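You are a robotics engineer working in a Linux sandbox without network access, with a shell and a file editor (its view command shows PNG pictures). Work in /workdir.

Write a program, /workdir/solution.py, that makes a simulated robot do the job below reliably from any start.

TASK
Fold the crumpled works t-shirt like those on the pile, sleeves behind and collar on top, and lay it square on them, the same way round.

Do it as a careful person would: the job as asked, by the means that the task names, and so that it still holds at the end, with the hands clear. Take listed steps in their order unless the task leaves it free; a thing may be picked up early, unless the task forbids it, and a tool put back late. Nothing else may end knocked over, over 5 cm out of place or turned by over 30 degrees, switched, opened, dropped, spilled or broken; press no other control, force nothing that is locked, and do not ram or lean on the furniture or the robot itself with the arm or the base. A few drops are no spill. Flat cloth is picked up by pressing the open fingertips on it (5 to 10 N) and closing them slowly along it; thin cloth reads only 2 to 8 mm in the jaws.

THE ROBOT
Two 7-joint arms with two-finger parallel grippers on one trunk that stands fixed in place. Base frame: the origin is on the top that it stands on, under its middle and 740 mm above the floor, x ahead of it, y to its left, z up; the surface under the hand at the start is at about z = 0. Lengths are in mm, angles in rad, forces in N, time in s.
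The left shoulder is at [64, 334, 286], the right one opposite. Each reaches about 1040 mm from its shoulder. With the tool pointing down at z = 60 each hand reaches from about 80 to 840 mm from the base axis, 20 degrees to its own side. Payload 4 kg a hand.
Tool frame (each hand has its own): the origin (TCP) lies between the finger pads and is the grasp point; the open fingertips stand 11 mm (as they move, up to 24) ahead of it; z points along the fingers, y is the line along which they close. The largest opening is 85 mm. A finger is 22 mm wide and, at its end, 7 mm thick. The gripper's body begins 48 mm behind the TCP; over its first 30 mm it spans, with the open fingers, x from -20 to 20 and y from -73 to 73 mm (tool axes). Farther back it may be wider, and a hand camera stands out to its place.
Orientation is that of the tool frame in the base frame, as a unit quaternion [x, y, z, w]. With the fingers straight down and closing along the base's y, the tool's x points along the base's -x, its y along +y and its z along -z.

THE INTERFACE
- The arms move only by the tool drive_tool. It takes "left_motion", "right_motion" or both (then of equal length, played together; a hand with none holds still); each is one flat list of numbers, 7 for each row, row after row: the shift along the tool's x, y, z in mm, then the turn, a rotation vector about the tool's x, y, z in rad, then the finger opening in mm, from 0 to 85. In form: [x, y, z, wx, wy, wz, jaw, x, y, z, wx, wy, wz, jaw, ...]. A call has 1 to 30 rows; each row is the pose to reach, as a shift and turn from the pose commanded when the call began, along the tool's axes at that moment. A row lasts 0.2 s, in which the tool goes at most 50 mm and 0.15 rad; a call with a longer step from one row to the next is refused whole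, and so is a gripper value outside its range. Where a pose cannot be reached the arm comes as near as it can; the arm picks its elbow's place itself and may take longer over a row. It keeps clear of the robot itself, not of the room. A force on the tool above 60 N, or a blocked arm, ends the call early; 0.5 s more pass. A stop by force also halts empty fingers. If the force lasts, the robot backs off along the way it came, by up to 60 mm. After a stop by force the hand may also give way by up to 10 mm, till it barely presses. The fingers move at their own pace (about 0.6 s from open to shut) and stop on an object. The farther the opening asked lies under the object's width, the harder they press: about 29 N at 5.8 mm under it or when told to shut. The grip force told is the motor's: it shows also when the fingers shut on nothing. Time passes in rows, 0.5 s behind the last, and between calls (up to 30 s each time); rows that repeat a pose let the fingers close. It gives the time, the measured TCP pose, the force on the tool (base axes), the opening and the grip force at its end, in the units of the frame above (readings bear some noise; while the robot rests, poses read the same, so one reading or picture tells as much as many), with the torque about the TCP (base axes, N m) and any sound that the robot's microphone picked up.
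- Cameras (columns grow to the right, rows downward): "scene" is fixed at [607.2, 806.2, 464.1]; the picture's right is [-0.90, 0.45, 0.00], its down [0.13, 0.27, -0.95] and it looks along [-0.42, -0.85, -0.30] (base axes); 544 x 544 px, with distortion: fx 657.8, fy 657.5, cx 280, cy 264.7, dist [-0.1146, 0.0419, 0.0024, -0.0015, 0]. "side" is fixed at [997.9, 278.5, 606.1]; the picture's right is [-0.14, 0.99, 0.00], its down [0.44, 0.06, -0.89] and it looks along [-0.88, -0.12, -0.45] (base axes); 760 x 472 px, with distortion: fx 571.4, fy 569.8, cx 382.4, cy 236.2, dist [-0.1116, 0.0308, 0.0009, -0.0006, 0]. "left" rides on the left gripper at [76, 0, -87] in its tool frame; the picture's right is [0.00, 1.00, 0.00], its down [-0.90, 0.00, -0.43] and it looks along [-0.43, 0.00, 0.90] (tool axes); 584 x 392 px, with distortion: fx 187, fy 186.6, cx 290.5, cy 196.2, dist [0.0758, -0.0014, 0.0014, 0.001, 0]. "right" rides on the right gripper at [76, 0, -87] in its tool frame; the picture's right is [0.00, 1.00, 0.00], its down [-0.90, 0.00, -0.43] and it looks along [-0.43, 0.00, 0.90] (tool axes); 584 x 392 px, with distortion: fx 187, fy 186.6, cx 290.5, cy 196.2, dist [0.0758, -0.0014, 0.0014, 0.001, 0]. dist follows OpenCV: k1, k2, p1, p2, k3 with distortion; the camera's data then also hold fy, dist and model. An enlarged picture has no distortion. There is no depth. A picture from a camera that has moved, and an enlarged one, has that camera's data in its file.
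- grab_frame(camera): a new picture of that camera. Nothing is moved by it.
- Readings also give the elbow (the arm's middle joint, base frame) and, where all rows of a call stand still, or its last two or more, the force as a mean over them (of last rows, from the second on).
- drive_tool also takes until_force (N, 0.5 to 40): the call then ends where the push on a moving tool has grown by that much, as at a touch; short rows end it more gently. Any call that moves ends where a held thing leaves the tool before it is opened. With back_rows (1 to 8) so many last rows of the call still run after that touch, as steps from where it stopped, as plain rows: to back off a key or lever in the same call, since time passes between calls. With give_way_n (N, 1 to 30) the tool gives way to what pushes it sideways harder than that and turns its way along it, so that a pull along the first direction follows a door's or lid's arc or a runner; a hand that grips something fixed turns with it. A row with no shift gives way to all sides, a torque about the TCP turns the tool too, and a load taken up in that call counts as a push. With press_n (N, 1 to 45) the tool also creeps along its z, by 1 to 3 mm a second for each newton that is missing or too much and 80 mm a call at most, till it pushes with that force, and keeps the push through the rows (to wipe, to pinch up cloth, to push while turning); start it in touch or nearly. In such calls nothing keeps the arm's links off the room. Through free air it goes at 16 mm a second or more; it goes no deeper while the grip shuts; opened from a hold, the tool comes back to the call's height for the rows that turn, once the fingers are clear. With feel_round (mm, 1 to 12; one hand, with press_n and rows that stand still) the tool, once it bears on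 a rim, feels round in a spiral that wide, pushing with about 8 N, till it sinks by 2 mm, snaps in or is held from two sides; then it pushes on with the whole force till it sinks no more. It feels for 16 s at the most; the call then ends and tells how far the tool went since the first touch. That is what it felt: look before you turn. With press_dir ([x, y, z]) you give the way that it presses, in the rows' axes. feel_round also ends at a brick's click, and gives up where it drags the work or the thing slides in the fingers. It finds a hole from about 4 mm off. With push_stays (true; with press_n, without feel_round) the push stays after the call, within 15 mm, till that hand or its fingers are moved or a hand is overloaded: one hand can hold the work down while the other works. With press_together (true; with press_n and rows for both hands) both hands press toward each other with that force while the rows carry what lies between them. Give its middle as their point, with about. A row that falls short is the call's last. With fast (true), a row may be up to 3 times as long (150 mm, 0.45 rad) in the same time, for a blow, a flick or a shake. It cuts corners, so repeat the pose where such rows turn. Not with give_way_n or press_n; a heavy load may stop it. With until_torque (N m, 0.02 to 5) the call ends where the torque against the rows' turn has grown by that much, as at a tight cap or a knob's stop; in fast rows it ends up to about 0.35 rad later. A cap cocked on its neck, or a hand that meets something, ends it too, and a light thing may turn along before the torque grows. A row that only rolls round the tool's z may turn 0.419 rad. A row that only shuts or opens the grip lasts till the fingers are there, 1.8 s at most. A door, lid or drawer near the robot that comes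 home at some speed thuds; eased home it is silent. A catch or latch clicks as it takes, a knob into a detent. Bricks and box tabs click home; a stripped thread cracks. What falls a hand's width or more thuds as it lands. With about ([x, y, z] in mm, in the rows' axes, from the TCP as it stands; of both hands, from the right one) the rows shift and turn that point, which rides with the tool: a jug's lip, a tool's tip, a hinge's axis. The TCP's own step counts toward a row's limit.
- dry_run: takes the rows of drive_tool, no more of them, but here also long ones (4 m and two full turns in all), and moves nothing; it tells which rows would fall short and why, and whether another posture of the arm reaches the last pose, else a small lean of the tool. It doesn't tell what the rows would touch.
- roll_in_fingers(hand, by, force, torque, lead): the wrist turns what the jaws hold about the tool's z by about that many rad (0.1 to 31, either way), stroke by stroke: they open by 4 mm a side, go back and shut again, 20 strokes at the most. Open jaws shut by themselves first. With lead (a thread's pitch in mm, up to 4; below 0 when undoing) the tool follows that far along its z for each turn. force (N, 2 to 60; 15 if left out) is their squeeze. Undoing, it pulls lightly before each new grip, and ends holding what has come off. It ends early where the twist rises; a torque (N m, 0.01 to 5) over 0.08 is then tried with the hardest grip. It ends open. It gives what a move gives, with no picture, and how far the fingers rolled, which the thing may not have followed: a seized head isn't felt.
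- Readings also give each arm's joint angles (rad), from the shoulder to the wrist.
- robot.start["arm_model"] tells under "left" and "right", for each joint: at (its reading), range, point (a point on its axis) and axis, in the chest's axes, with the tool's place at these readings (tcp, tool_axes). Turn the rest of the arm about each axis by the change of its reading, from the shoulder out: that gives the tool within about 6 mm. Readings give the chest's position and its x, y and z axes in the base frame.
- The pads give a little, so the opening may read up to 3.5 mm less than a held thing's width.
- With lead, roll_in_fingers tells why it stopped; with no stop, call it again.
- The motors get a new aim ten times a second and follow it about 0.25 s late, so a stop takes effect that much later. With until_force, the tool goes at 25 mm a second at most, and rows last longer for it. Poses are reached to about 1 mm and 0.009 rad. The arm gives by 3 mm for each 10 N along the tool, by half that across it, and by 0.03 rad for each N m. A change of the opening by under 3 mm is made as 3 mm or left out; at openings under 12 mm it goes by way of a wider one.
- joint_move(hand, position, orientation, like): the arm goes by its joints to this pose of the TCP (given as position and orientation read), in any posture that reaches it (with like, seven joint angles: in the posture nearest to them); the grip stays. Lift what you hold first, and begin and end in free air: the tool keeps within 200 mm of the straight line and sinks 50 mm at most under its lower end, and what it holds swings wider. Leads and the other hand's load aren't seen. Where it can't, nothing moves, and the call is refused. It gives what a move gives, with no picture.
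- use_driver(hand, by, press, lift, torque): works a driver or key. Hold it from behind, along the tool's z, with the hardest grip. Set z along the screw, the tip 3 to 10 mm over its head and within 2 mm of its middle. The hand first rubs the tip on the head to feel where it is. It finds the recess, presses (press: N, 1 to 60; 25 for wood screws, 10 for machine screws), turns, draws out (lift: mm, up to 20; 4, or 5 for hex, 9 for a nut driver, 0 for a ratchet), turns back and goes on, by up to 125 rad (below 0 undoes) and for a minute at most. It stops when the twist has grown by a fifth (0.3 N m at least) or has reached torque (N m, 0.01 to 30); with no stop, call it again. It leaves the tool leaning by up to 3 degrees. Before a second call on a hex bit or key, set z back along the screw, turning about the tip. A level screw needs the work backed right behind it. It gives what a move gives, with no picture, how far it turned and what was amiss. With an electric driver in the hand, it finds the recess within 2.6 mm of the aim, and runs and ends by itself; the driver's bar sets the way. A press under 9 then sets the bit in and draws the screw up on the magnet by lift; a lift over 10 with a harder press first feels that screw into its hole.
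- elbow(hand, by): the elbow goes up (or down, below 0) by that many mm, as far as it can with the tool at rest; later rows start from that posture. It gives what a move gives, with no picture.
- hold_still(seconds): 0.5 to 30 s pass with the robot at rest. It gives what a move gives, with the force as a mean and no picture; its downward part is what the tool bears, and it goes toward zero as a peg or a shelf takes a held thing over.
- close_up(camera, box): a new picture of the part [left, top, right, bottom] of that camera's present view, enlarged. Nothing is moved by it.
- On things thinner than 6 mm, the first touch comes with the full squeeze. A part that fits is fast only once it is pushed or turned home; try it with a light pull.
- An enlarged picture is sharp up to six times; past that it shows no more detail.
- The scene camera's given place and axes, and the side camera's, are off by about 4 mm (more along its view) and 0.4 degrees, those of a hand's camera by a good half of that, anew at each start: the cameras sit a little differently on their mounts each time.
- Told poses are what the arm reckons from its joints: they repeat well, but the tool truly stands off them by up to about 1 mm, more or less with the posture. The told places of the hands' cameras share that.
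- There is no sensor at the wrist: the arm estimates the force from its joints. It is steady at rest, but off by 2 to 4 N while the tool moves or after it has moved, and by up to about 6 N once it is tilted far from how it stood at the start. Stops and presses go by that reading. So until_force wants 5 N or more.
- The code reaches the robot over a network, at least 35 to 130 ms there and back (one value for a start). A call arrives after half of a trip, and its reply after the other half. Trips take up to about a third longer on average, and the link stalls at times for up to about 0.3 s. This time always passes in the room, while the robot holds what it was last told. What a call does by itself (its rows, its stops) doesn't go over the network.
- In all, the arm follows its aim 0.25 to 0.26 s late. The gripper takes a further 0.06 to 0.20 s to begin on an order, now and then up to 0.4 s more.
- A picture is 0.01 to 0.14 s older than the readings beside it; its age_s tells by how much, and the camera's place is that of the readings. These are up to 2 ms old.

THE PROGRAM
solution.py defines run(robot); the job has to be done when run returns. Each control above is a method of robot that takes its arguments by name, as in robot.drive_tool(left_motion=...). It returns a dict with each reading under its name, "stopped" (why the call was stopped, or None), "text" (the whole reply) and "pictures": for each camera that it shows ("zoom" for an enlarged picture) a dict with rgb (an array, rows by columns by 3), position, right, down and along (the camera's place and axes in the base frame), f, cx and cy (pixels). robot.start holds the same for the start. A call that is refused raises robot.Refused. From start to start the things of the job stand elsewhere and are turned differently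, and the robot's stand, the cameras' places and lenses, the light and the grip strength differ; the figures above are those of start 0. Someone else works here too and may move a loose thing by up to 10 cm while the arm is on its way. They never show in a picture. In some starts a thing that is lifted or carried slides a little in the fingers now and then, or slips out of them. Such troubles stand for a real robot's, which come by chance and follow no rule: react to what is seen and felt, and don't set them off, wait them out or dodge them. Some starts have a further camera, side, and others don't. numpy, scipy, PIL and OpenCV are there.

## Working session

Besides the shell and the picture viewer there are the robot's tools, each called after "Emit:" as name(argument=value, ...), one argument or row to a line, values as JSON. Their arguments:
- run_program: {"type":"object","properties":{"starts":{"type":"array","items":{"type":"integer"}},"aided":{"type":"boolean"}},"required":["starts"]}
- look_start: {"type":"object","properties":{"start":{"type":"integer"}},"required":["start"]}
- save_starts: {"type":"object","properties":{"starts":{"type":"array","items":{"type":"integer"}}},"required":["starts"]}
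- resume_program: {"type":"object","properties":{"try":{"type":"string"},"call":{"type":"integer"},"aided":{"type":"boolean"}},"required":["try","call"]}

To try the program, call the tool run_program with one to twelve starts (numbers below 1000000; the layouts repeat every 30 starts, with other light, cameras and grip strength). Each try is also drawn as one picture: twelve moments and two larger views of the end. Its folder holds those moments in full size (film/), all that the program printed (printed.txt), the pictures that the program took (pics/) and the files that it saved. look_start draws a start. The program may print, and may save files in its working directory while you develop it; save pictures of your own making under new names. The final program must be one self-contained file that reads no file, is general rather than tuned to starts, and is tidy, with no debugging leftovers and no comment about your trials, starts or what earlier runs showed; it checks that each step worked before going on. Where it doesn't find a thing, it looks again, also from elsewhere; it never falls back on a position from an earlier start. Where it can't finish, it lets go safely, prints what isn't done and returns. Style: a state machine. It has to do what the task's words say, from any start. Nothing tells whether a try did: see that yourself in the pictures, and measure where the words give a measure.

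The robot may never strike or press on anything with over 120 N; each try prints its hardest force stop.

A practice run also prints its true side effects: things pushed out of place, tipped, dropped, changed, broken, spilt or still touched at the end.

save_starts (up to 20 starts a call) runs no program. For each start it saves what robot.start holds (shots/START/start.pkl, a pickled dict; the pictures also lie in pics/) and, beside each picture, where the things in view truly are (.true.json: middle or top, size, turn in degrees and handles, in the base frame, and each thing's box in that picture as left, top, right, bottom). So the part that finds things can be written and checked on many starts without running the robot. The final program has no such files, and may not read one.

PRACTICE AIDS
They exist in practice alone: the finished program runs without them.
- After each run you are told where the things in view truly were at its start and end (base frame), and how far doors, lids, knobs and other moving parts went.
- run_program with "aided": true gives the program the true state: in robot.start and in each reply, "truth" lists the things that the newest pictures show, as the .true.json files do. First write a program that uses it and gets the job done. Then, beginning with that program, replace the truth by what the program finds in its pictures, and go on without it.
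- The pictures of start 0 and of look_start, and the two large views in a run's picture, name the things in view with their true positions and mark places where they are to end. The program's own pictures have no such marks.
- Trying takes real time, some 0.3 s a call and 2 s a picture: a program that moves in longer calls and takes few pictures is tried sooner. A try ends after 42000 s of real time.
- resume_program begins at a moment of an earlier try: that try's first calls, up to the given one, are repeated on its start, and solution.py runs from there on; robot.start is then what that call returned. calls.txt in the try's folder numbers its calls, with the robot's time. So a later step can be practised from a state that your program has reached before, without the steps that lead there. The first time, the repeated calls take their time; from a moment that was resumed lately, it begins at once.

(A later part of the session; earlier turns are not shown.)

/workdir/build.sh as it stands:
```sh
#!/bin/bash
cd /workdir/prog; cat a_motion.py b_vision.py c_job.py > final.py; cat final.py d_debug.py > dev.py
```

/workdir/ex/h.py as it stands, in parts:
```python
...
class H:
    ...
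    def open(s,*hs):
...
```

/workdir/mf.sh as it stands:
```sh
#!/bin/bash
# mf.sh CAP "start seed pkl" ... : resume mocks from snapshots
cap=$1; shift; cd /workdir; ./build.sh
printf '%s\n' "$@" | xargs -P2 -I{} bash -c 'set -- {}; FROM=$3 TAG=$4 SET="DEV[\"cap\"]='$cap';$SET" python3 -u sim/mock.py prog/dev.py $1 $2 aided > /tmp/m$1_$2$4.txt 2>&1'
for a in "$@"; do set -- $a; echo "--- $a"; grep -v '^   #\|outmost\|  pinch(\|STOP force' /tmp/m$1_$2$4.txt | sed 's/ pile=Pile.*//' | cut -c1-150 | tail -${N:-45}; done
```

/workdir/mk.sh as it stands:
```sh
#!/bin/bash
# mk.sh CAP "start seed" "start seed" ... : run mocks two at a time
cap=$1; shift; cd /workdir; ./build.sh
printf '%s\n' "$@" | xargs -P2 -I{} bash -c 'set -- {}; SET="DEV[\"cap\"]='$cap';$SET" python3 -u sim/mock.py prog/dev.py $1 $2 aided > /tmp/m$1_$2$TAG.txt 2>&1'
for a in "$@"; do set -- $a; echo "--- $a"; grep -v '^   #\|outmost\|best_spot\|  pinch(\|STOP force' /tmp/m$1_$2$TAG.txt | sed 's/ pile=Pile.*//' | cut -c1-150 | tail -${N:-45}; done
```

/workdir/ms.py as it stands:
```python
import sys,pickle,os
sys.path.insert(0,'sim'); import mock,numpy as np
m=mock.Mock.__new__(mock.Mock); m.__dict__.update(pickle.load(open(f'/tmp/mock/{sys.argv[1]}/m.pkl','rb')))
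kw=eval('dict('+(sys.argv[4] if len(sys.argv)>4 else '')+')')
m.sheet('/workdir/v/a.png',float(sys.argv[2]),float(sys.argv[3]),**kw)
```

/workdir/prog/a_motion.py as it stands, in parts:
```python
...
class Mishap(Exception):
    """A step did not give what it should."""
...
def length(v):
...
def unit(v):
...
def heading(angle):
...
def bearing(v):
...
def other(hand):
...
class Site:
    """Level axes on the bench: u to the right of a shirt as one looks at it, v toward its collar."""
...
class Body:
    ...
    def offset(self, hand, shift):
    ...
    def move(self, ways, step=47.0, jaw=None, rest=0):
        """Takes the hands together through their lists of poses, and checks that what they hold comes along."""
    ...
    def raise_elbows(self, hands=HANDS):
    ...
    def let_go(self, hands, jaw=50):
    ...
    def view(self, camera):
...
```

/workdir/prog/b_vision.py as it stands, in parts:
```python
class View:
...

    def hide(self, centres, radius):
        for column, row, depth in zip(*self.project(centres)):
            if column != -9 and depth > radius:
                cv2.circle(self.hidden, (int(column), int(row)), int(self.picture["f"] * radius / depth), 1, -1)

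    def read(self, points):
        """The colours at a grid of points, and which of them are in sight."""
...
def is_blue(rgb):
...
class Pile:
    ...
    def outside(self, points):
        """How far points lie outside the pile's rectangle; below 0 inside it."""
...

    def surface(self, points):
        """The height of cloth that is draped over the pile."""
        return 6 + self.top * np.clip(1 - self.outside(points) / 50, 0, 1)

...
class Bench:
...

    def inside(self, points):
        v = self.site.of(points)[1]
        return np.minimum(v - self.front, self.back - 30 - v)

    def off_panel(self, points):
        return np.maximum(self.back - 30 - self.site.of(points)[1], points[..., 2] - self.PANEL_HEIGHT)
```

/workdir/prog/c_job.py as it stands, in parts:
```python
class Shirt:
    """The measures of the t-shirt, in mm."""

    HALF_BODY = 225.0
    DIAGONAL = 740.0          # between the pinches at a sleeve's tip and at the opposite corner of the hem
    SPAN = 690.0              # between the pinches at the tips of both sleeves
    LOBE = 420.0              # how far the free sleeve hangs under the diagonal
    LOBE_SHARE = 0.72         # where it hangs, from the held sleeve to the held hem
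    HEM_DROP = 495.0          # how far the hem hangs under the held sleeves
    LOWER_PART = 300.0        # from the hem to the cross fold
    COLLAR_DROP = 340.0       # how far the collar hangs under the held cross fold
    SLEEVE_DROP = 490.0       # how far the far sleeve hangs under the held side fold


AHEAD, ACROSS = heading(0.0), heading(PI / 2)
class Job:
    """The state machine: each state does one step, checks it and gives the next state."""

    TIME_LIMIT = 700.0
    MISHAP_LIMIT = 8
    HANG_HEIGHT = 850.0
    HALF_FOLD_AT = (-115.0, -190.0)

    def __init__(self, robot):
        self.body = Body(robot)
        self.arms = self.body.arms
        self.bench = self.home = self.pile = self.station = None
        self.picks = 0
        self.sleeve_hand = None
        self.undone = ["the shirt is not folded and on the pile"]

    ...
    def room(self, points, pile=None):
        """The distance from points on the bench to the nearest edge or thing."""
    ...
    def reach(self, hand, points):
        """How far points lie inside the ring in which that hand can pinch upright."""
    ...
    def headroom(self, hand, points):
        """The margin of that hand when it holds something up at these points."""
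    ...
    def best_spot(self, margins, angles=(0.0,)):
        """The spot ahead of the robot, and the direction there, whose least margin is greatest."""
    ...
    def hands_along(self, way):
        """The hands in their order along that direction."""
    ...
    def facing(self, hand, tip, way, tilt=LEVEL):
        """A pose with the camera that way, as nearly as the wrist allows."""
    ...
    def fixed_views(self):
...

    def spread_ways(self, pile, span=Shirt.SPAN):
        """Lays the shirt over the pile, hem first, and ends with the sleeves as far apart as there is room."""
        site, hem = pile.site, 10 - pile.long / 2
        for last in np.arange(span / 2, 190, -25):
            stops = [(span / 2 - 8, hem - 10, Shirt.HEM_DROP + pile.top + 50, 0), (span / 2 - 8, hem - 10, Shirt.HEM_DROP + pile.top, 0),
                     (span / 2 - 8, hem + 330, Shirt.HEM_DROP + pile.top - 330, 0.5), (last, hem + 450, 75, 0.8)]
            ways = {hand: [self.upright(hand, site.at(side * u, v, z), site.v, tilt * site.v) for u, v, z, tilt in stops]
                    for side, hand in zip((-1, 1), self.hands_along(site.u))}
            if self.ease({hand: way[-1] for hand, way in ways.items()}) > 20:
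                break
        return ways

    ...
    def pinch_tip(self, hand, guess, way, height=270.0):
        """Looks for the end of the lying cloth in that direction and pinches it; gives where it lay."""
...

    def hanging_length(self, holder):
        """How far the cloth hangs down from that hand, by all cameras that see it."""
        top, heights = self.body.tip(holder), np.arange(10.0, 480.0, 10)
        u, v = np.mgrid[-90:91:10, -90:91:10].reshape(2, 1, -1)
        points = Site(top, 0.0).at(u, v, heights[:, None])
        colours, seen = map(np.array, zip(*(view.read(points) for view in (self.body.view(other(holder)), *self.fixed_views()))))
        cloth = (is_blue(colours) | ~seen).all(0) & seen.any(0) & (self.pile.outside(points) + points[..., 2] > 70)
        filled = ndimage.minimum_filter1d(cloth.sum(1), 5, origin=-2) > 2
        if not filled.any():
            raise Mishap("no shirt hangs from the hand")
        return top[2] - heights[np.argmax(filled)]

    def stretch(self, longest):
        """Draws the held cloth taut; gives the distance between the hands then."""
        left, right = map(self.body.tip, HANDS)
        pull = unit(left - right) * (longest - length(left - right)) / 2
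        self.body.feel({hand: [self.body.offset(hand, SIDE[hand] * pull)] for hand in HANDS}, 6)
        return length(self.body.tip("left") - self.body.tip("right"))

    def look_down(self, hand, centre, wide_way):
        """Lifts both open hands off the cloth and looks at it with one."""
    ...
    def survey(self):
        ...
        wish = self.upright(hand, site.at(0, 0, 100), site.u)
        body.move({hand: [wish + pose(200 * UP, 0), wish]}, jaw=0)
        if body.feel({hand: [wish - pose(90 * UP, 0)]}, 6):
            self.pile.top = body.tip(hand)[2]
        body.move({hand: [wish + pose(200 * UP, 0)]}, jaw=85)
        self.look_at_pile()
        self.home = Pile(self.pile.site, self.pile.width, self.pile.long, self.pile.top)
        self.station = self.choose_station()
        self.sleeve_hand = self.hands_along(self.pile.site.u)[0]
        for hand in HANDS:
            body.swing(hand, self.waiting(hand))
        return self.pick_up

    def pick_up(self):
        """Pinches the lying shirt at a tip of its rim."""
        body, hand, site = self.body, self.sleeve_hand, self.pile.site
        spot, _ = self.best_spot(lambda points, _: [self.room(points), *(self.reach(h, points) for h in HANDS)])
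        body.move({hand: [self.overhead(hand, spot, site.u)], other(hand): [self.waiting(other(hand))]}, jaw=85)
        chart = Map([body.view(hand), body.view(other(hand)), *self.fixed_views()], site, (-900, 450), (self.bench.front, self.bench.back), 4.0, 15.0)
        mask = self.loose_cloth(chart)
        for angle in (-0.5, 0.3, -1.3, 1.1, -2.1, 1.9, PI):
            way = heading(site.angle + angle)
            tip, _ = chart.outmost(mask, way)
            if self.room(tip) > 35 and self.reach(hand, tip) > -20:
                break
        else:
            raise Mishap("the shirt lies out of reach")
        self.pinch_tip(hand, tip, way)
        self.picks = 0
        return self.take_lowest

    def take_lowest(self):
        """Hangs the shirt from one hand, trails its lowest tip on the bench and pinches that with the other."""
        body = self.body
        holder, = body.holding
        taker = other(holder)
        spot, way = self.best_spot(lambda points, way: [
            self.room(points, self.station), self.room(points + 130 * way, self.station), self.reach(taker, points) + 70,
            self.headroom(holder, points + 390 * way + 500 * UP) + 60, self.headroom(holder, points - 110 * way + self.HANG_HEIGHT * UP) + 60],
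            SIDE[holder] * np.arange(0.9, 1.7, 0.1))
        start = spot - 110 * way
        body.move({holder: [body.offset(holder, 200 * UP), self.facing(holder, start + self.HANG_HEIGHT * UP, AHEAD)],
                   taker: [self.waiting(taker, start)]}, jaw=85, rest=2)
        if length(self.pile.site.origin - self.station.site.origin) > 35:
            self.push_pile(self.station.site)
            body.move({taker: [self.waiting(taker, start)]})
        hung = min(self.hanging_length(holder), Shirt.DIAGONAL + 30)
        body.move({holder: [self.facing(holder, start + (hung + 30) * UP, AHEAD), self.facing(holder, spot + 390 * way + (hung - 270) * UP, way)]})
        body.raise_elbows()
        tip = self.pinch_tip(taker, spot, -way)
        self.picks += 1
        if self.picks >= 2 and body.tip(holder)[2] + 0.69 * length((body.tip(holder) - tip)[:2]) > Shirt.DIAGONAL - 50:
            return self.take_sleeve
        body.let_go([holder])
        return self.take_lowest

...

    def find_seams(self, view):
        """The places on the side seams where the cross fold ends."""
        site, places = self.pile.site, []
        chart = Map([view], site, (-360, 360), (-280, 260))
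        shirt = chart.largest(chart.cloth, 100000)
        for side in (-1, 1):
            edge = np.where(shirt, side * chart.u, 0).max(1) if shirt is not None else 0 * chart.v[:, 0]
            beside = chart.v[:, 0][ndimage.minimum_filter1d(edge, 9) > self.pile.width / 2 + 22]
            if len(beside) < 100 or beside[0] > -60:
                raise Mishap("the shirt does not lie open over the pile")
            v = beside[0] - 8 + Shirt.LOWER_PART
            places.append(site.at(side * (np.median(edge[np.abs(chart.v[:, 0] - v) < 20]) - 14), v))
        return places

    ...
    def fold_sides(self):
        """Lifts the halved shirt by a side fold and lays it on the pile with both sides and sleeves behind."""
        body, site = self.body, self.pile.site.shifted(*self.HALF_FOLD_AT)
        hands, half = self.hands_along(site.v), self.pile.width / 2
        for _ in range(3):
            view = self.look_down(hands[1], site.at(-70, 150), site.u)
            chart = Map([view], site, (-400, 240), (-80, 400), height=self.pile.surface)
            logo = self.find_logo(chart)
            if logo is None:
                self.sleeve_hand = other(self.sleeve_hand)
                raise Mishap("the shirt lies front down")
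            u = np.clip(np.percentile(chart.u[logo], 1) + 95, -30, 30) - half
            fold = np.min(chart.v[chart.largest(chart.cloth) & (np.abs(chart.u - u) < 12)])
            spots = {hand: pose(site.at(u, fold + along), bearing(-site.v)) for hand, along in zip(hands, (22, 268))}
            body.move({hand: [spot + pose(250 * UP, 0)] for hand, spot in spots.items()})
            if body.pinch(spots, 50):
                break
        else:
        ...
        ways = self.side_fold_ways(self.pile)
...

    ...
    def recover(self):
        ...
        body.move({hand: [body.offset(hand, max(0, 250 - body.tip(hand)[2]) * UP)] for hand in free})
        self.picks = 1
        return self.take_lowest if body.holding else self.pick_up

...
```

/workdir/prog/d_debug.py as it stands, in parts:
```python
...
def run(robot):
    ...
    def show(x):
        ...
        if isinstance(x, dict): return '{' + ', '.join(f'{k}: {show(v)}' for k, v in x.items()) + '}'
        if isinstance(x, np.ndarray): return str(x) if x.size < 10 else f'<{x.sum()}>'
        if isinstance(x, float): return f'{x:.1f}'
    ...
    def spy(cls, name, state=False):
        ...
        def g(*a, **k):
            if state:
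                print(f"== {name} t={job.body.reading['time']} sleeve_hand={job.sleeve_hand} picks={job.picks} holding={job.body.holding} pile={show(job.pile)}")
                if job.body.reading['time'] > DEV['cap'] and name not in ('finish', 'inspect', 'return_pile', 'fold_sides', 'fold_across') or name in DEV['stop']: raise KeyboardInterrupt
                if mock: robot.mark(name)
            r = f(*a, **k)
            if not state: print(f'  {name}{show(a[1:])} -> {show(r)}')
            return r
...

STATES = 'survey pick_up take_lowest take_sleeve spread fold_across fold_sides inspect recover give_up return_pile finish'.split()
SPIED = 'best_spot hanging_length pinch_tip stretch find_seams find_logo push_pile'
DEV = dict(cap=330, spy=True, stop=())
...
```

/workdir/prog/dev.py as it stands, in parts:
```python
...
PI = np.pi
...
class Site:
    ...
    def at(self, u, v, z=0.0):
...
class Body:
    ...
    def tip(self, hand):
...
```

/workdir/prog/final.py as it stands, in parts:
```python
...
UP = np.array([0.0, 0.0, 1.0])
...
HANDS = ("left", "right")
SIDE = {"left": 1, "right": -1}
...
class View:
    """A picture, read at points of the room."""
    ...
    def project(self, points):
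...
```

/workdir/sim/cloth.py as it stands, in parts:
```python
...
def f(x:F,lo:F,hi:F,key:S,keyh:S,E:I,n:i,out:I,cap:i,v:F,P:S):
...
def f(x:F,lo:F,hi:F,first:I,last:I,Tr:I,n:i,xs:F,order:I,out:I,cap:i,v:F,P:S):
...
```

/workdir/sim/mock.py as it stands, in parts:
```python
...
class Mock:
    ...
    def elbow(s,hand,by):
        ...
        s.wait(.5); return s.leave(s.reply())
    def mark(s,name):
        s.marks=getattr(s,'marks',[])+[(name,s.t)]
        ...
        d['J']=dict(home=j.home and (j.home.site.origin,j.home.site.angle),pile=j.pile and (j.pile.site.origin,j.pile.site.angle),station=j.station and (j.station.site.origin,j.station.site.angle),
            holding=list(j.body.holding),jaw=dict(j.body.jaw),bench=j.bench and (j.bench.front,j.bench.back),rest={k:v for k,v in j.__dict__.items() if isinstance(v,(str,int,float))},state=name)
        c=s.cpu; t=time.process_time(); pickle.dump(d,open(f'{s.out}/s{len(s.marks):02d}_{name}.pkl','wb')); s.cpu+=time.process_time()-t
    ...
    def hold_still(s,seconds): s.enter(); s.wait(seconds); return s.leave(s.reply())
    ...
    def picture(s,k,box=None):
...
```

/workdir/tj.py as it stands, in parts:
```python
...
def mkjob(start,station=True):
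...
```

View /workdir/v/a.png

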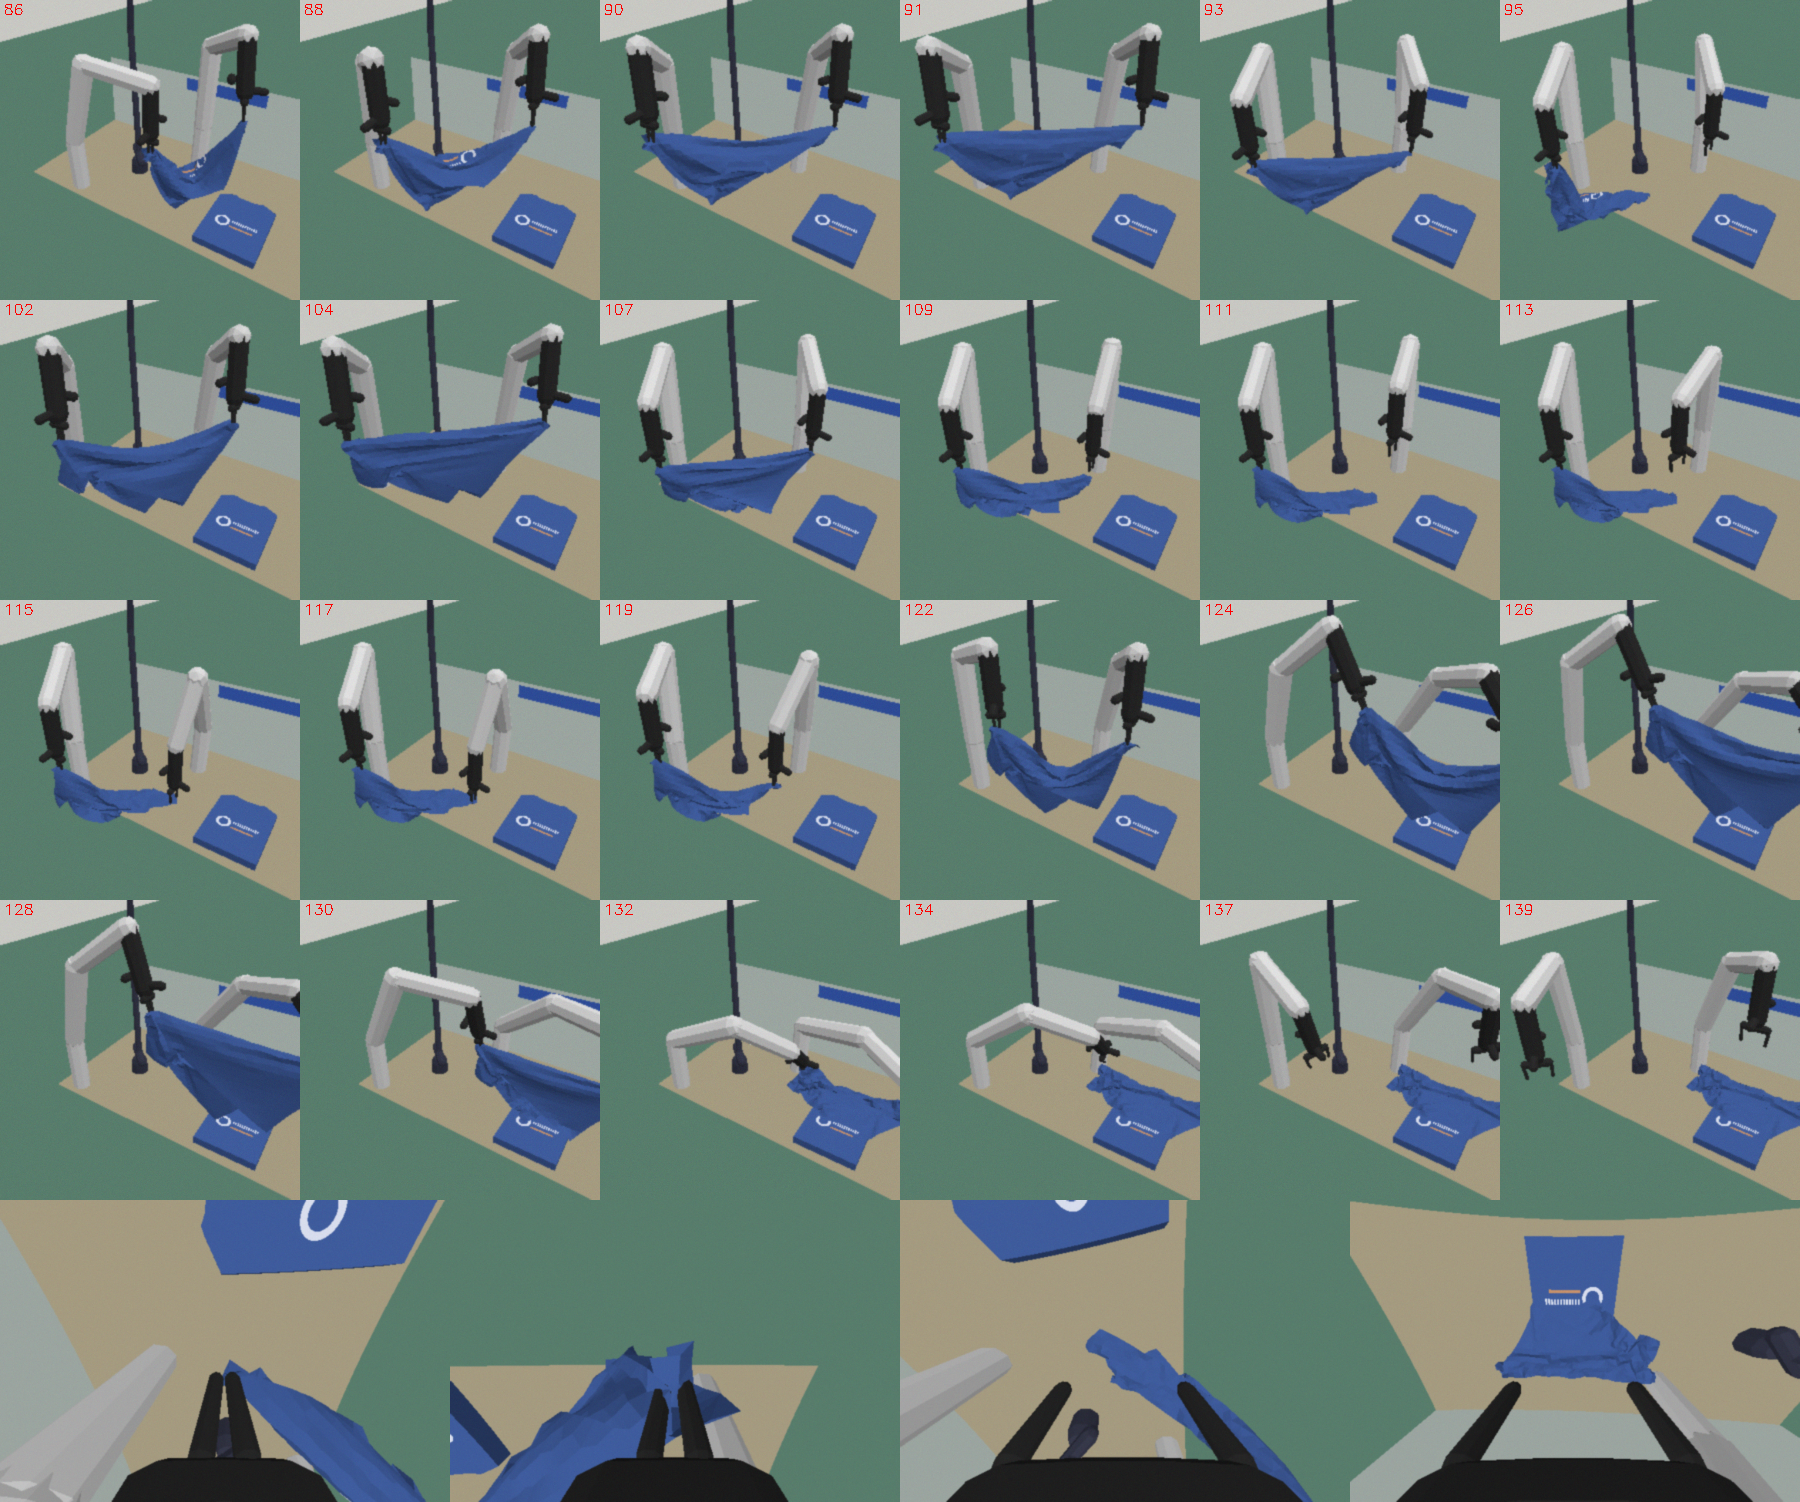

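```bash
cd /workdir && cp solution.py /tmp/sol_old.py && cat > solution.py <<'E'
import time, os
def run(robot):
    t = time.time()
    print('cpus', os.cpu_count())
    robot.hold_still(seconds=3)
    e0 = robot.start['left_elbow']
    d = robot.elbow(hand='left', by=60.0)
    print(e0, d['left_elbow'], d['time'], d['left_joint angles'], d['text'][-300:])
    d = robot.elbow(hand='left', by=-40.0)
    print(d['left_elbow'], d['time'])
    d = robot.elbow(hand='left', by=150.0)
    print(d['left_elbow'], d['time'], d['left_joint angles'])
    print('from', round(t) % 10000, 'to', round(time.time()) % 10000)
E
```

```text
(no output)
```

Emit:
run_program(
  starts=[7],
  aided=true,
)

```text
start 7: the program ran to its end; ended at 10 s after 4 calls; force stops 0; side effects: none; picture: runs/007_start7/film.png
truly, at the start (base frame, mm): works t-shirt middle [191.0, 38.0, 45.0], its own corners (two of the hem, then the upper outer ends) [[180.0, 42.0, 55.0], [185.0, -48.0, 1.0], [172.0, 19.0, 1.0], [315.0, 14.0, 1.0]], the middle of its top edge [228.0, 26.0, 4.0], 13% lying open; folded works t-shirt middle [530.0, 356.0, 29.0], turned 46.0 degrees; folded works t-shirt middle [522.0, 373.0, 9.0], turned 44.0 degrees
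truly, at the end (base frame, mm): works t-shirt middle [191.0, 38.0, 45.0], its own corners (two of the hem, then the upper outer ends) [[180.0, 42.0, 55.0], [185.0, -48.0, 1.0], [172.0, 19.0, 1.0], [315.0, 14.0, 1.0]], the middle of its top edge [228.0, 26.0, 4.0], 13% lying open; folded works t-shirt middle [530.0, 356.0, 29.0], turned 46.0 degrees; folded works t-shirt middle [522.0, 373.0, 9.0], turned 44.0 degrees
cpus 2
[258.1, 484.1, 624.0] [197.0, 387.2, 680.0] 5.8 [-0.349, 0.37, -0.738, 1.501, 0.251, 1.367, 2.735] 0.1, 0.3, 0.1]
right_ft_torque: [-0.06, -0.01, -0.01]
right_width: 85.1
right_grasp_force: 0.2
right_joint angles: [0.068, 0.358, -0.599, 1.463, 0.202, 1.382, 2.466]
right_elbow: [203.8, -326.9, 681.0]
chest position: [0.0, -0.1, 285.8]
chest axes: [[1.0, 0.0, 0.0], [0.0, 1.0, 0.0], [0.0, 0.0, 1.0]]
[240.0, 463.9, 642.1] 7.7
[187.0, 356.9, 686.1] 10.2 [-0.161, 0.319, -0.45, 1.506, 0.14, 1.347, 2.841]
from 7640 to 7663
```

Emit:
run_program(
  starts=[8],
  aided=true,
)

```text
start 8: the program ran to its end; ended at 9 s after 4 calls; force stops 0; side effects: none; picture: runs/008_start8/film.png
truly, at the start (base frame, mm): works t-shirt middle [197.0, 36.0, 45.0], its own corners (two of the hem, then the upper outer ends) [[187.0, 43.0, 55.0], [170.0, -46.0, 2.0], [174.0, 22.0, 1.0], [311.0, -17.0, 1.0]], the middle of its top edge [230.0, 16.0, 4.0], 13% lying open; folded works t-shirt middle [530.0, 356.0, 29.0], turned 46.0 degrees; folded works t-shirt middle [522.0, 373.0, 9.0], turned 44.0 degrees
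truly, at the end (base frame, mm): works t-shirt middle [197.0, 36.0, 45.0], its own corners (two of the hem, then the upper outer ends) [[187.0, 43.0, 55.0], [170.0, -46.0, 2.0], [174.0, 22.0, 1.0], [311.0, -17.0, 1.0]], the middle of its top edge [230.0, 16.0, 4.0], 13% lying open; folded works t-shirt middle [530.0, 356.0, 29.0], turned 46.0 degrees; folded works t-shirt middle [522.0, 373.0, 9.0], turned 44.0 degrees
cpus 2
[219.0, 469.0, 649.9] [143.9, 380.2, 694.9] 5.5 [-0.452, 0.248, -0.962, 1.639, 0.206, 1.365, 2.604] orce: [0.0, -0.1, 0.0]
right_ft_torque: [0.0, 0.0, 0.0]
right_width: 85.2
right_grasp_force: 0.0
right_joint angles: [0.171, 0.354, -0.487, 1.4, 0.164, 1.429, 2.485]
right_elbow: [201.9, -312.0, 682.1]
chest position: [0.1, -0.1, 285.8]
chest axes: [[1.0, 0.0, 0.0], [0.0, 1.0, 0.0], [0.0, 0.0, 1.0]]
[207.0, 459.0, 657.8] 7.3
[148.9, 389.1, 693.1] 9.0 [-0.503, 0.271, -1.042, 1.637, 0.237, 1.372, 2.571]
from 7713 to 7732
```

```bash
cd /workdir
python3 - <<'E'
from tj import *
for st in range(30):
    j=mkjob(st); v=View(j.body.robot.start['pictures']['scene'],j.body,'scene'); H,W=v.hidden.shape
    def margins(points,way):
        a=np.cross(UP,way); out=[j.headroom(h,points+SIDE[h]*370*a+560*UP)+40 for h in HANDS]
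        for s in(-190,190):
            for z in(40,330):
                c,r,d=v.project(points+s*a+z*UP); out.append(np.minimum.reduce([c,W-c,r,H-r])*d/v.picture['f'])
        sight=unit((points-v.place)*(1,1,0)); out.append(300*(np.abs(sight@way)-.6))
        return out
    p,w=j.best_spot(margins,np.arange(-.9,1,.1)); m=np.array(margins(p[None],w)).ravel()
    print(st,p[:2],round(bearing(w),1),m.round())
E
```

```text
0 [ 360. -280.] 0.6 [ 41. 271. 108.  74. 349. 227.  40.]
1 [290. 370.] -0.2 [ 99. 100. 209. 222. 123. 102.  97.]
2 [410. 310.] -0.6 [212.  91. 390. 406. 152. 124.  90.]
3 [350. 200.] 0.1 [ 75.  93. 185. 155.  76.  99.  84.]
4 [450. 220.] -0.1 [227. 125. 187. 133. 199. 148. 120.]
5 [430. 270.] 0.3 [121. 267. 167. 123. 142. 125. 118.]
6 [410. 250.] 0.2 [124. 204. 157. 134. 144. 123. 120.]
7 [440. -10.] 0.1 [ 72. 148. 121. 104.  67. 166.  65.]
8 [ 330. -310.] 0.5 [ 43. 269. 117.  72. 300. 213.  43.]
9 [ 250. -350.] 0.2 [ 66. 193. 107.  87. 240. 263.  57.]
10 [ 400. -380.] 0.1 [185. 173. 268. 220. 632. 516. 120.]
11 [400. 310.] -0.6 [221.  81. 350. 376. 126. 105.  79.]
12 [390.  10.] -0.0 [ 62.  59.  64.  65.  90.  98. 119.]
13 [420. -70.] 0.1 [ 53. 139.  77.  55.  63. 188.  55.]
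14 [ 460. -260.] 0.2 [126. 126. 253. 199. 550. 394. 120.]
15 [370.   0.] -0.0 [ 40.  40.  73.  45.  46. 114. 102.]
16 [ 330. -300.] -0.2 [130. 115. 120. 112. 179. 210. 117.]
17 [370. 180.] 0.1 [ 78. 103. 166. 140.  77.  97.  93.]
18 [400.   0.] -0.0 [ 70.  70.  74.  79. 110. 106. 117.]
19 [390. 260.] -0.0 [174. 125. 169. 140. 169. 140. 120.]
20 [400. 300.] -0.6 [226.  78. 341. 401. 158. 108.  78.]
21 [ 260. -320.] 0.3 [ 38. 190. 109.  74. 305. 188.  34.]
22 [520. 260.] -0.4 [178. 130. 235. 276. 156. 137. 120.]
23 [550. 190.] 0.5 [ 91. 145. 166. 150.  91. 178.  93.]
24 [390. -20.] -0.0 [ 59.  63. 105.  81.  58.  95. 106.]
25 [ 420. -350.] 0.3 [139. 131. 302. 267. 528. 492. 120.]
26 [ 400. -310.] 0.6 [ 81. 222. 106.  85. 291. 319.  81.]
27 [390.  10.] -0.0 [ 62.  59.  69.  63.  62.  62. 120.]
28 [ 200. -300.] 0.2 [  3. 123.  44.  -1. 183. 223.  21.]
29 [340. 280.] 0.1 [128. 127. 140. 148. 125. 120. 120.]
```

```bash
cd /workdir && python3 - <<'E'
p='prog/c_job.py'; s=open(p).read()
def rep(a,b):
    global s
    assert s.count(a)==1,(s.count(a),a)
    s=s.replace(a,b)
def cut(a,b,new):
    global s
    i=s.index(a); j=s.index(b,i); s=s[:i]+new+s[j:]
cut('    def hanging_length(self','    def stretch(self','''    def lower_edge(self, site, long, deep, views):
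        """Places along a site's v axis and how high the hanging cloth ends there, by the views that show it."""
        z, v, u = np.mgrid[10:440:10, -long:long + 1:10, -deep:deep + 1:10]
        points = site.at(u, v, z).reshape(len(z), -1, 3)
        colours, seen = map(np.array, zip(*(view.read(points) for view in views)))
        seen &= np.array([self.pile.off_sight(view.place, points) for view in views]) > 15
        labels, count = ndimage.label(((is_blue(colours) | ~seen).all(0) & seen.any(0)).reshape(z.shape).any(2))
        if count == 0:
            raise Mishap("no shirt hangs from the hands")
        cloth = labels == 1 + np.argmax(np.bincount(labels.ravel())[1:])
        return v[0, :, 0], ndimage.median_filter(np.where(cloth, z[..., 0], 440).min(0), 3)

    def between_hands(self):
        return length(self.body.tip("left") - self.body.tip("right"))

    def holds(self, site, u, z, places):
        """Poses of hands that hold the cloth out along a site's v axis."""
        return {hand: self.facing(hand, site.at(u, v, z), SIDE[hand] * site.v + site.u) for hand, v in places.items()}

''')
rep('''        return length(self.body.tip("left") - self.body.tip("right"))

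    def look_down''','''        return self.between_hands()

    def look_down''')
rep("        self.sleeve_hand = self.hands_along(self.pile.site.u)[0]\n","        self.first_hand = self.hands_along(self.pile.site.u)[0]\n")
rep('''        self.picks = 0
        self.sleeve_hand = None
''','''        self.first_hand, self.first_way = None, -0.5
        self.span = self.drop = self.lobe_place = None
        self.poor_holds = 0
''')
rep("body, hand, site = self.body, self.sleeve_hand, self.pile.site","body, hand, site = self.body, self.first_hand, self.pile.site")
rep("for angle in (-0.5, 0.3, -1.3, 1.1, -2.1, 1.9, PI):\n            way = heading(site.angle + angle)","for angle in (0, 0.8, -0.8, 1.6, -1.6, 2.4, -2.4):\n            way = heading(site.angle + self.first_way + angle)")
rep("        self.pinch_tip(hand, tip, way)\n        self.picks = 0\n","        self.pinch_tip(hand, tip, way)\n")
cut("        hung = min(self.hanging_length(holder)","    def find_seams",'''        _, edge = self.lower_edge(Site(body.tip(holder), 0.0), 90, 90, [body.view(taker), *self.fixed_views()])
        hung = min(self.HANG_HEIGHT - edge.min(), Shirt.DIAGONAL + 30)
        body.move({holder: [self.facing(holder, start + (hung + 30) * UP, AHEAD), self.facing(holder, spot + 390 * way + (hung - 270) * UP, way)]})
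        body.raise_elbows()
        self.pinch_tip(taker, spot, -way)
        if hung > Shirt.SPAN:
            return self.examine
        body.let_go([holder])
        return self.take_lowest

    def examine(self):
        """Draws the shirt taut before the fixed cameras; its lower edge tells what the hands hold."""
        body, scene = self.body, self.body.view("scene")

        def margins(points, way):
            across = np.cross(UP, way)
            marks = [points + v * across + z * UP for v in (-190, 190) for z in (40, 330)]
            return [*(self.headroom(hand, points + SIDE[hand] * 370 * across + self.SHOW_HEIGHT * UP) + 50 for hand in HANDS),
                    *map(scene.inside, marks), *(self.pile.off_sight(scene.place, mark) for mark in marks),
                    300 * (np.abs(unit((points - scene.place) * (1, 1, 0)) @ way) - 0.55), 50 + self.room(points) / 5]

        spot, way = self.best_spot(margins, np.arange(-0.8, 0.9, 0.1))
        site, width = Site(spot, bearing(way)), self.between_hands()
        tops = self.holds(site, 0, self.SHOW_HEIGHT, {hand: SIDE[hand] * width / 2 for hand in HANDS})
        body.move({hand: [body.offset(hand, max(0, 250 - body.tip(hand)[2]) * UP), top] for hand, top in tops.items()})
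        self.span = self.stretch(Shirt.DIAGONAL + 70) - 15
        v, edge = self.lower_edge(site, 300, 40, self.fixed_views())
        drops = self.SHOW_HEIGHT - edge
        self.drop, self.lobe_place = drops.max(), v[drops >= drops.max() - 10].mean()
        if self.span > Shirt.SPAN - 100 and min(drops[np.abs(v - side) < 45].max() for side in (-170, 170)) > Shirt.HEM_DROP - 75:
            self.drop = np.median(drops[np.abs(v) < 170])
            return self.spread
        if self.span > Shirt.SPAN - 20 and self.drop > Shirt.LOBE - 70 and abs(self.lobe_place) > 60:
            return self.take_sleeve
        self.poor_holds += 1
        hand = body.holding[self.poor_holds % 2 if self.span > Shirt.SPAN - 50 else 0]
        body.move({hand: [body.offset(hand, -150 * SIDE[hand] * site.v)]})
        body.let_go([hand])
        return self.take_lowest

    def take_sleeve(self):
        """With the diagonal held, trails the free sleeve on the bench; the hand that has the hem changes to it."""
        body, hem_hand = self.body, HANDS[int(self.lobe_place < 0)]
        places = {hand: SIDE[hand] * self.span / 2 - self.lobe_place for hand in HANDS}
        stops = [(70, self.drop + 50), (-170, self.drop - 170)]
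        spot, way = self.best_spot(lambda points, way: [
            self.room(points), self.room(points - 120 * way), self.reach(hem_hand, points) + 40,
            *(self.headroom(hand, points + u * way + v * np.cross(UP, way) + z * UP) + 40 for hand, v in places.items() for u, z in stops)],
            np.arange(-0.6, 0.7, 0.1))
        site = Site(spot, bearing(way))
        body.move({hand: [self.holds(site, u, z, places)[hand] for u, z in stops] for hand in HANDS})
        body.move({hem_hand: [body.offset(hem_hand, -90 * SIDE[hem_hand] * site.v - 80 * UP - 30 * way)]})
        body.let_go([hem_hand])
        self.pinch_tip(hem_hand, spot, unit(way + 0.6 * SIDE[hem_hand] * site.v))
        return self.examine

    def spread(self):
        """Lays the shirt over the pile by its sleeves."""
        body, ways = self.body, self.spread_ways(self.pile, self.span, self.drop)
        body.move({hand: way[:1] for hand, way in ways.items()}, rest=2)
        body.raise_elbows()
        body.move({hand: way[1:] for hand, way in ways.items()}, step=40)
        body.let_go(HANDS)
        return self.fold_across

''')
rep("def spread_ways(self, pile, span=Shirt.SPAN):","def spread_ways(self, pile, span=Shirt.SPAN, drop=Shirt.HEM_DROP):")
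rep('''            stops = [(span / 2 - 8, hem - 10, Shirt.HEM_DROP + pile.top + 50, 0), (span / 2 - 8, hem - 10, Shirt.HEM_DROP + pile.top, 0),
                     (span / 2 - 8, hem + 330, Shirt.HEM_DROP + pile.top - 330, 0.5), (last, hem + 450, 75, 0.8)]''',
'''            stops = [(span / 2, hem - 10, drop + pile.top + 40, 0), (span / 2, hem - 10, drop + pile.top, 0),
                     (span / 2, hem + 330, drop + pile.top - 330, 0.5), (last, hem + 450, 75, 0.8)]''')
rep('''                self.sleeve_hand = other(self.sleeve_hand)
''','''                self.first_hand, self.first_way = self.hands_along(site.u)[1], PI
''')
rep("        self.picks = 1\n","")
rep("    HANG_HEIGHT = 850.0\n","    HANG_HEIGHT = 850.0\n    SHOW_HEIGHT = 570.0\n")
rep("    LOBE_SHARE = 0.72         # where it hangs, from the held sleeve to the held hem\n","")
open(p,'w').write(s)
p='prog/b_vision.py'; s=open(p).read()
rep('''    def hide(self, centres''','''    def inside(self, points):
        """How far points lie inside the field of view."""
        column, row, depth = self.project(points)
        rows, columns = self.hidden.shape
        return np.minimum.reduce([column, columns - column, row, rows - row]) * depth / self.picture["f"]

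    def hide(self, centres''')
rep('''    def surface(self, points):''','''    def off_sight(self, eye, points):
        """How far the lines of sight through these points pass from the pile."""
        rays = (points - eye) / np.maximum(eye[2] - points[..., 2:], 1)
        return np.minimum(*(self.outside(eye + rays * (eye[2] - z)) for z in (0, self.top)))

    def surface(self, points):''')
open(p,'w').write(s)
p='prog/d_debug.py'; s=open(p).read()
rep("sleeve_hand={job.sleeve_hand} picks={job.picks}","span={show(job.span)} drop={job.drop} at={show(job.lobe_place)}")
rep("'best_spot hanging_length pinch_tip","'best_spot lower_edge pinch_tip")
rep("take_lowest take_sleeve","take_lowest examine take_sleeve")
rep("return str(x) if x.size < 10 else f'<{x.sum()}>'","return str(x) if x.size < 10 else str(x[::3]) if x.ndim == 1 and x.dtype == int and x.min() > 0 else f'<{x.sum():.0f}>'")
rep("""            r = f(*a, **k)
""","""            if state and mock: print('  HELD', robot.report())
            r = f(*a, **k)
""")
open(p,'w').write(s)
p='sim/mock.py'; s=open(p).read()
rep("    def mark(s,name):","""    def report(s):
        out={}
        for h,x in s.held.items():
            if x is not None:
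                uv=s.c.uv[x[0],:2]; g=[]
                for q in uv:
                    if all(np.linalg.norm(q-r)>90 for r in g): g.append(q)
                out[h]=[uv[np.linalg.norm(uv-r,axis=1)<=90].mean(0).round().astype(int).tolist() for r in g]
        return out
    def mark(s,name):""")
rep("isinstance(v,(str,int,float))}","isinstance(v,(str,int,float,np.number))}")
open(p,'w').write(s)
E
./mk.sh 175 "7 0" "1 1"
```

```text
--- 7 0
== examine t=63.4 span=None drop=None at=None holding=['right', 'left']
  HELD {'left': [[-340, -159]], 'right': [[324, -196]]}
  stretch(810.0) -> 725.7
  lower_edge(Site, 300, 40, (View, View)) -> (<0>, [440 270  90  90  90  90  70  70  90  90 100 110 120 120 100  90 220 430 440 440 440])
== spread t=71.3 span=710.7 drop=480.0 at=-100.0 holding=['right', 'left']
  HELD {'left': [[-340, -159]], 'right': [[324, -196]]}
== fold_across t=80.7 span=710.7 drop=480.0 at=-100.0 holding=[]
  HELD {}
!! t=81.7 left vs robot -7
!! t=81.7 right vs robot -7
Set back: the shirt does not lie open over the pile
== recover t=86.0 span=710.7 drop=480.0 at=-100.0 holding=[]
  HELD {}
== pick_up t=88.2 span=710.7 drop=480.0 at=-100.0 holding=[]
  HELD {}
  pinch_tip(right, [481.71  81.07   0.  ], [ 0.27 -0.96  0.  ]) -> [476.38  69.93   0.  ]
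== take_lowest t=104.1 span=710.7 drop=480.0 at=-100.0 holding=['right']
  HELD {'right': [[208, -633]]}
  lower_edge(Site, 90, 90, (View, View, View)) -> (<0>, [190 170 120 120  60  60  40])
  pinch_tip(left, [320. 170.   0.], [-0.27  0.96 -0.  ]) -> [401.93 169.32   0.  ]
== examine t=122.6 span=710.7 drop=480.0 at=-100.0 holding=['right', 'left']
  HELD {'left': [[-336, -171]], 'right': [[208, -633]]}
  stretch(810.0) -> 787.1
  lower_edge(Site, 300, 40, (View, View)) -> (<0>, [440 420 390 360 330 160 110 100 110 150 150 160 170 180 160 170 190 270 290 310 370])
== take_sleeve t=130.4 span=772.1 drop=470.0 at=-85.0 holding=['right', 'left']
  HELD {'left': [[-336, -171]], 'right': [[208, -633]]}
  pinch_tip(right, [420. 100.   0.], [ 0.86 -0.51  0.  ]) -> [270.51  20.39   0.  ]
== examine t=145.9 span=772.1 drop=470.0 at=-85.0 holding=['left', 'right']
  HELD {'left': [[-336, -171]], 'right': [[143, -624]]}
  stretch(810.0) -> 737.9
  lower_edge(Site, 300, 40, (View, View)) -> (<0>, [430 400 370 340 160 130 110 120 130 150 160 170 180 190 170 180 220 290 310 370 430])
== take_sleeve t=153.3 span=722.9 drop=460.0 at=-115.0 holding=['left', 'right']
  HELD {'left': [[-336, -171]], 'right': [[143, -624]]}
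  pinch_tip(right, [410. 100.   0.], [ 0.86 -0.51  0.  ]) -> [300.    39.28   0.  ]
== examine t=167.4 span=722.9 drop=460.0 at=-115.0 holding=['left', 'right']
  HELD {'left': [[-336, -171]], 'right': [[123, -628]]}
  stretch(810.0) -> 735.0
  lower_edge(Site, 300, 40, (View, View)) -> (<0>, [430 410 380 350 320 140 100 110 120 140 150 160 170 180 170 180 220 290 310 360 430])
== take_sleeve t=175.0 span=720.0 drop=470.0 at=-100.0 holding=['left', 'right']
  HELD {'left': [[-336, -171]], 'right': [[123, -628]]}
  pinch_tip(right, [410. 100.   0.], [ 0.86 -0.51  0.  ]) -> [296.68  21.24   0.  ]
== examine t=188.9 span=720.0 drop=470.0 at=-100.0 holding=['left', 'right']
CAPPED
bench -223.0 527.0 home Pile([529.93 356.08],46.0,278x360,39) station Pile([529.93 356.08],46.0,278x360,39)
end t=190 real=283
--- 1 1
  pinch_tip(right, [416.98 333.32   0.  ], [0.45 0.89 0.  ]) -> [412.02 334.52   0.  ]
== take_lowest t=43.8 span=None drop=None at=None holding=['right']
  HELD {'right': [[-106, -60], [-90, -76]]}
  refit(View, False) -> Pile([538.28 359.67],45.9,276x360,39)
  push_pile(Site) -> True
  lower_edge(Site, 90, 90, (View, View, View)) -> (<0>, [160 200 230 230 210 370 370])
  pinch_tip(left, [330. 180.   0.], [-0.27  0.96 -0.  ]) -> [366.24  -0.27   0.  ]
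== take_lowest t=78.5 span=None drop=None at=None holding=['left']
  HELD {'left': [[-191, -644]]}
  lower_edge(Site, 90, 90, (View, View, View)) -> (<0>, [190 160 120  90 110 130 180])
  pinch_tip(right, [290. -10.   0.], [-0.36 -0.93 -0.  ]) -> [256.18  23.32   0.  ]
== examine t=97.9 span=None drop=None at=None holding=['left', 'right']
  HELD {'left': [[-191, -644]], 'right': [[336, -151]]}
  stretch(810.0) -> 798.1
  lower_edge(Site, 300, 40, (View, View)) -> (<0>, [290 320 300 290 280 270 230 210 130 130 110 110 150 140 130 120 110 310 350 370 400])
== take_sleeve t=106.0 span=783.1 drop=460.0 at=90.0 holding=['left', 'right']
  HELD {'left': [[-191, -644]], 'right': [[336, -151]]}
  pinch_tip(left, [440.  90.   0.], [0.86 0.51 0.  ]) -> [441.5   70.45   0.  ]
== examine t=120.7 span=783.1 drop=460.0 at=90.0 holding=['right', 'left']
  HELD {'left': [[-342, -150]], 'right': [[336, -151]]}
  stretch(810.0) -> 745.9
  lower_edge(Site, 300, 40, (View, View)) -> (<0>, [440 440 440  50  50  50  50  50  50  30  30  40  60  70  70  70 130 240 440 440 440])
== spread t=129.8 span=730.9 drop=520.0 at=-5.0 holding=['right', 'left']
  HELD {'left': [[-342, -150]], 'right': [[336, -151]]}
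== fold_across t=139.8 span=730.9 drop=520.0 at=-5.0 holding=[]
  HELD {}
!! t=140.6 left vs robot -6
!! t=140.6 right vs robot -6
!! t=140.7 left vs robot -19
!! t=140.7 right vs robot -19
  find_seams(View) -> ([326.   278.48   0.  ], [591.67 558.54   0.  ])
  stretch(470.0) -> 469.8
== fold_sides t=164.9 span=730.9 drop=520.0 at=-5.0 holding=[]
  HELD {}
  find_logo(Map) -> None
Set back: the shirt lies front down
== recover t=168.8 span=730.9 drop=520.0 at=-5.0 holding=[]
  HELD {}
== pick_up t=171.0 span=730.9 drop=520.0 at=-5.0 holding=[]
  HELD {}
  pinch_tip(left, [321.28  34.14   0.  ], [-0.7  -0.72  0.  ]) -> [326.1   32.86   0.  ]
== take_lowest t=182.8 span=730.9 drop=520.0 at=-5.0 holding=['left']
CAPPED
bench -223.0 527.0 home Pile([671.43 496.86],45.9,279x360,39) station Pile([539.81 360.96],45.9,279x360,39)
end t=184 real=247
```

```bash
cd /workdir && grep -n "corners\|^GEO" sim/cloth.py | cut -c1-260; python3 ms.py 7_0 72 87 "n=6" && cp v/a.png v/b.png; python3 ms.py 7_0 131 146 "n=6" && cp v/a.png v/c.png; python3 ms.py 1_1 131 168 "n=12"; python3 - <<'E'
import cv2,numpy as np,glob
a=cv2.imread('/workdir/v/a.png'); b=cv2.imread('/workdir/v/b.png'); b2=cv2.imread('/workdir/v/c.png')
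cv2.imwrite('/workdir/v/a.png',np.vstack([b,b2,a]))
E
```

```text
135:GEO=dict(neck=(76,0),sh=(205,-66),tip=(366,-150),cuff=(302,-275),pit=(225,-245),hem=(225,-655),nf=85,nb=18)
184:        s.corners=[near(G['hem']*M),near(G['hem']),near(G['tip']*M),near(G['tip'])]; s.neck=near([0,-G['nb']]); s.k=0
223:    t=time.time(); i=c.corners[3]; c.im[i]=0
228:        if k%150==149 or k==40: print(k,c.stat,round(time.time()-t,1),c.x[c.corners,2].round(),c.force[i].round(2),np.abs(c.v).mean()); ims.append(quick(c,0,.3 if k>100 else 1.5))
```

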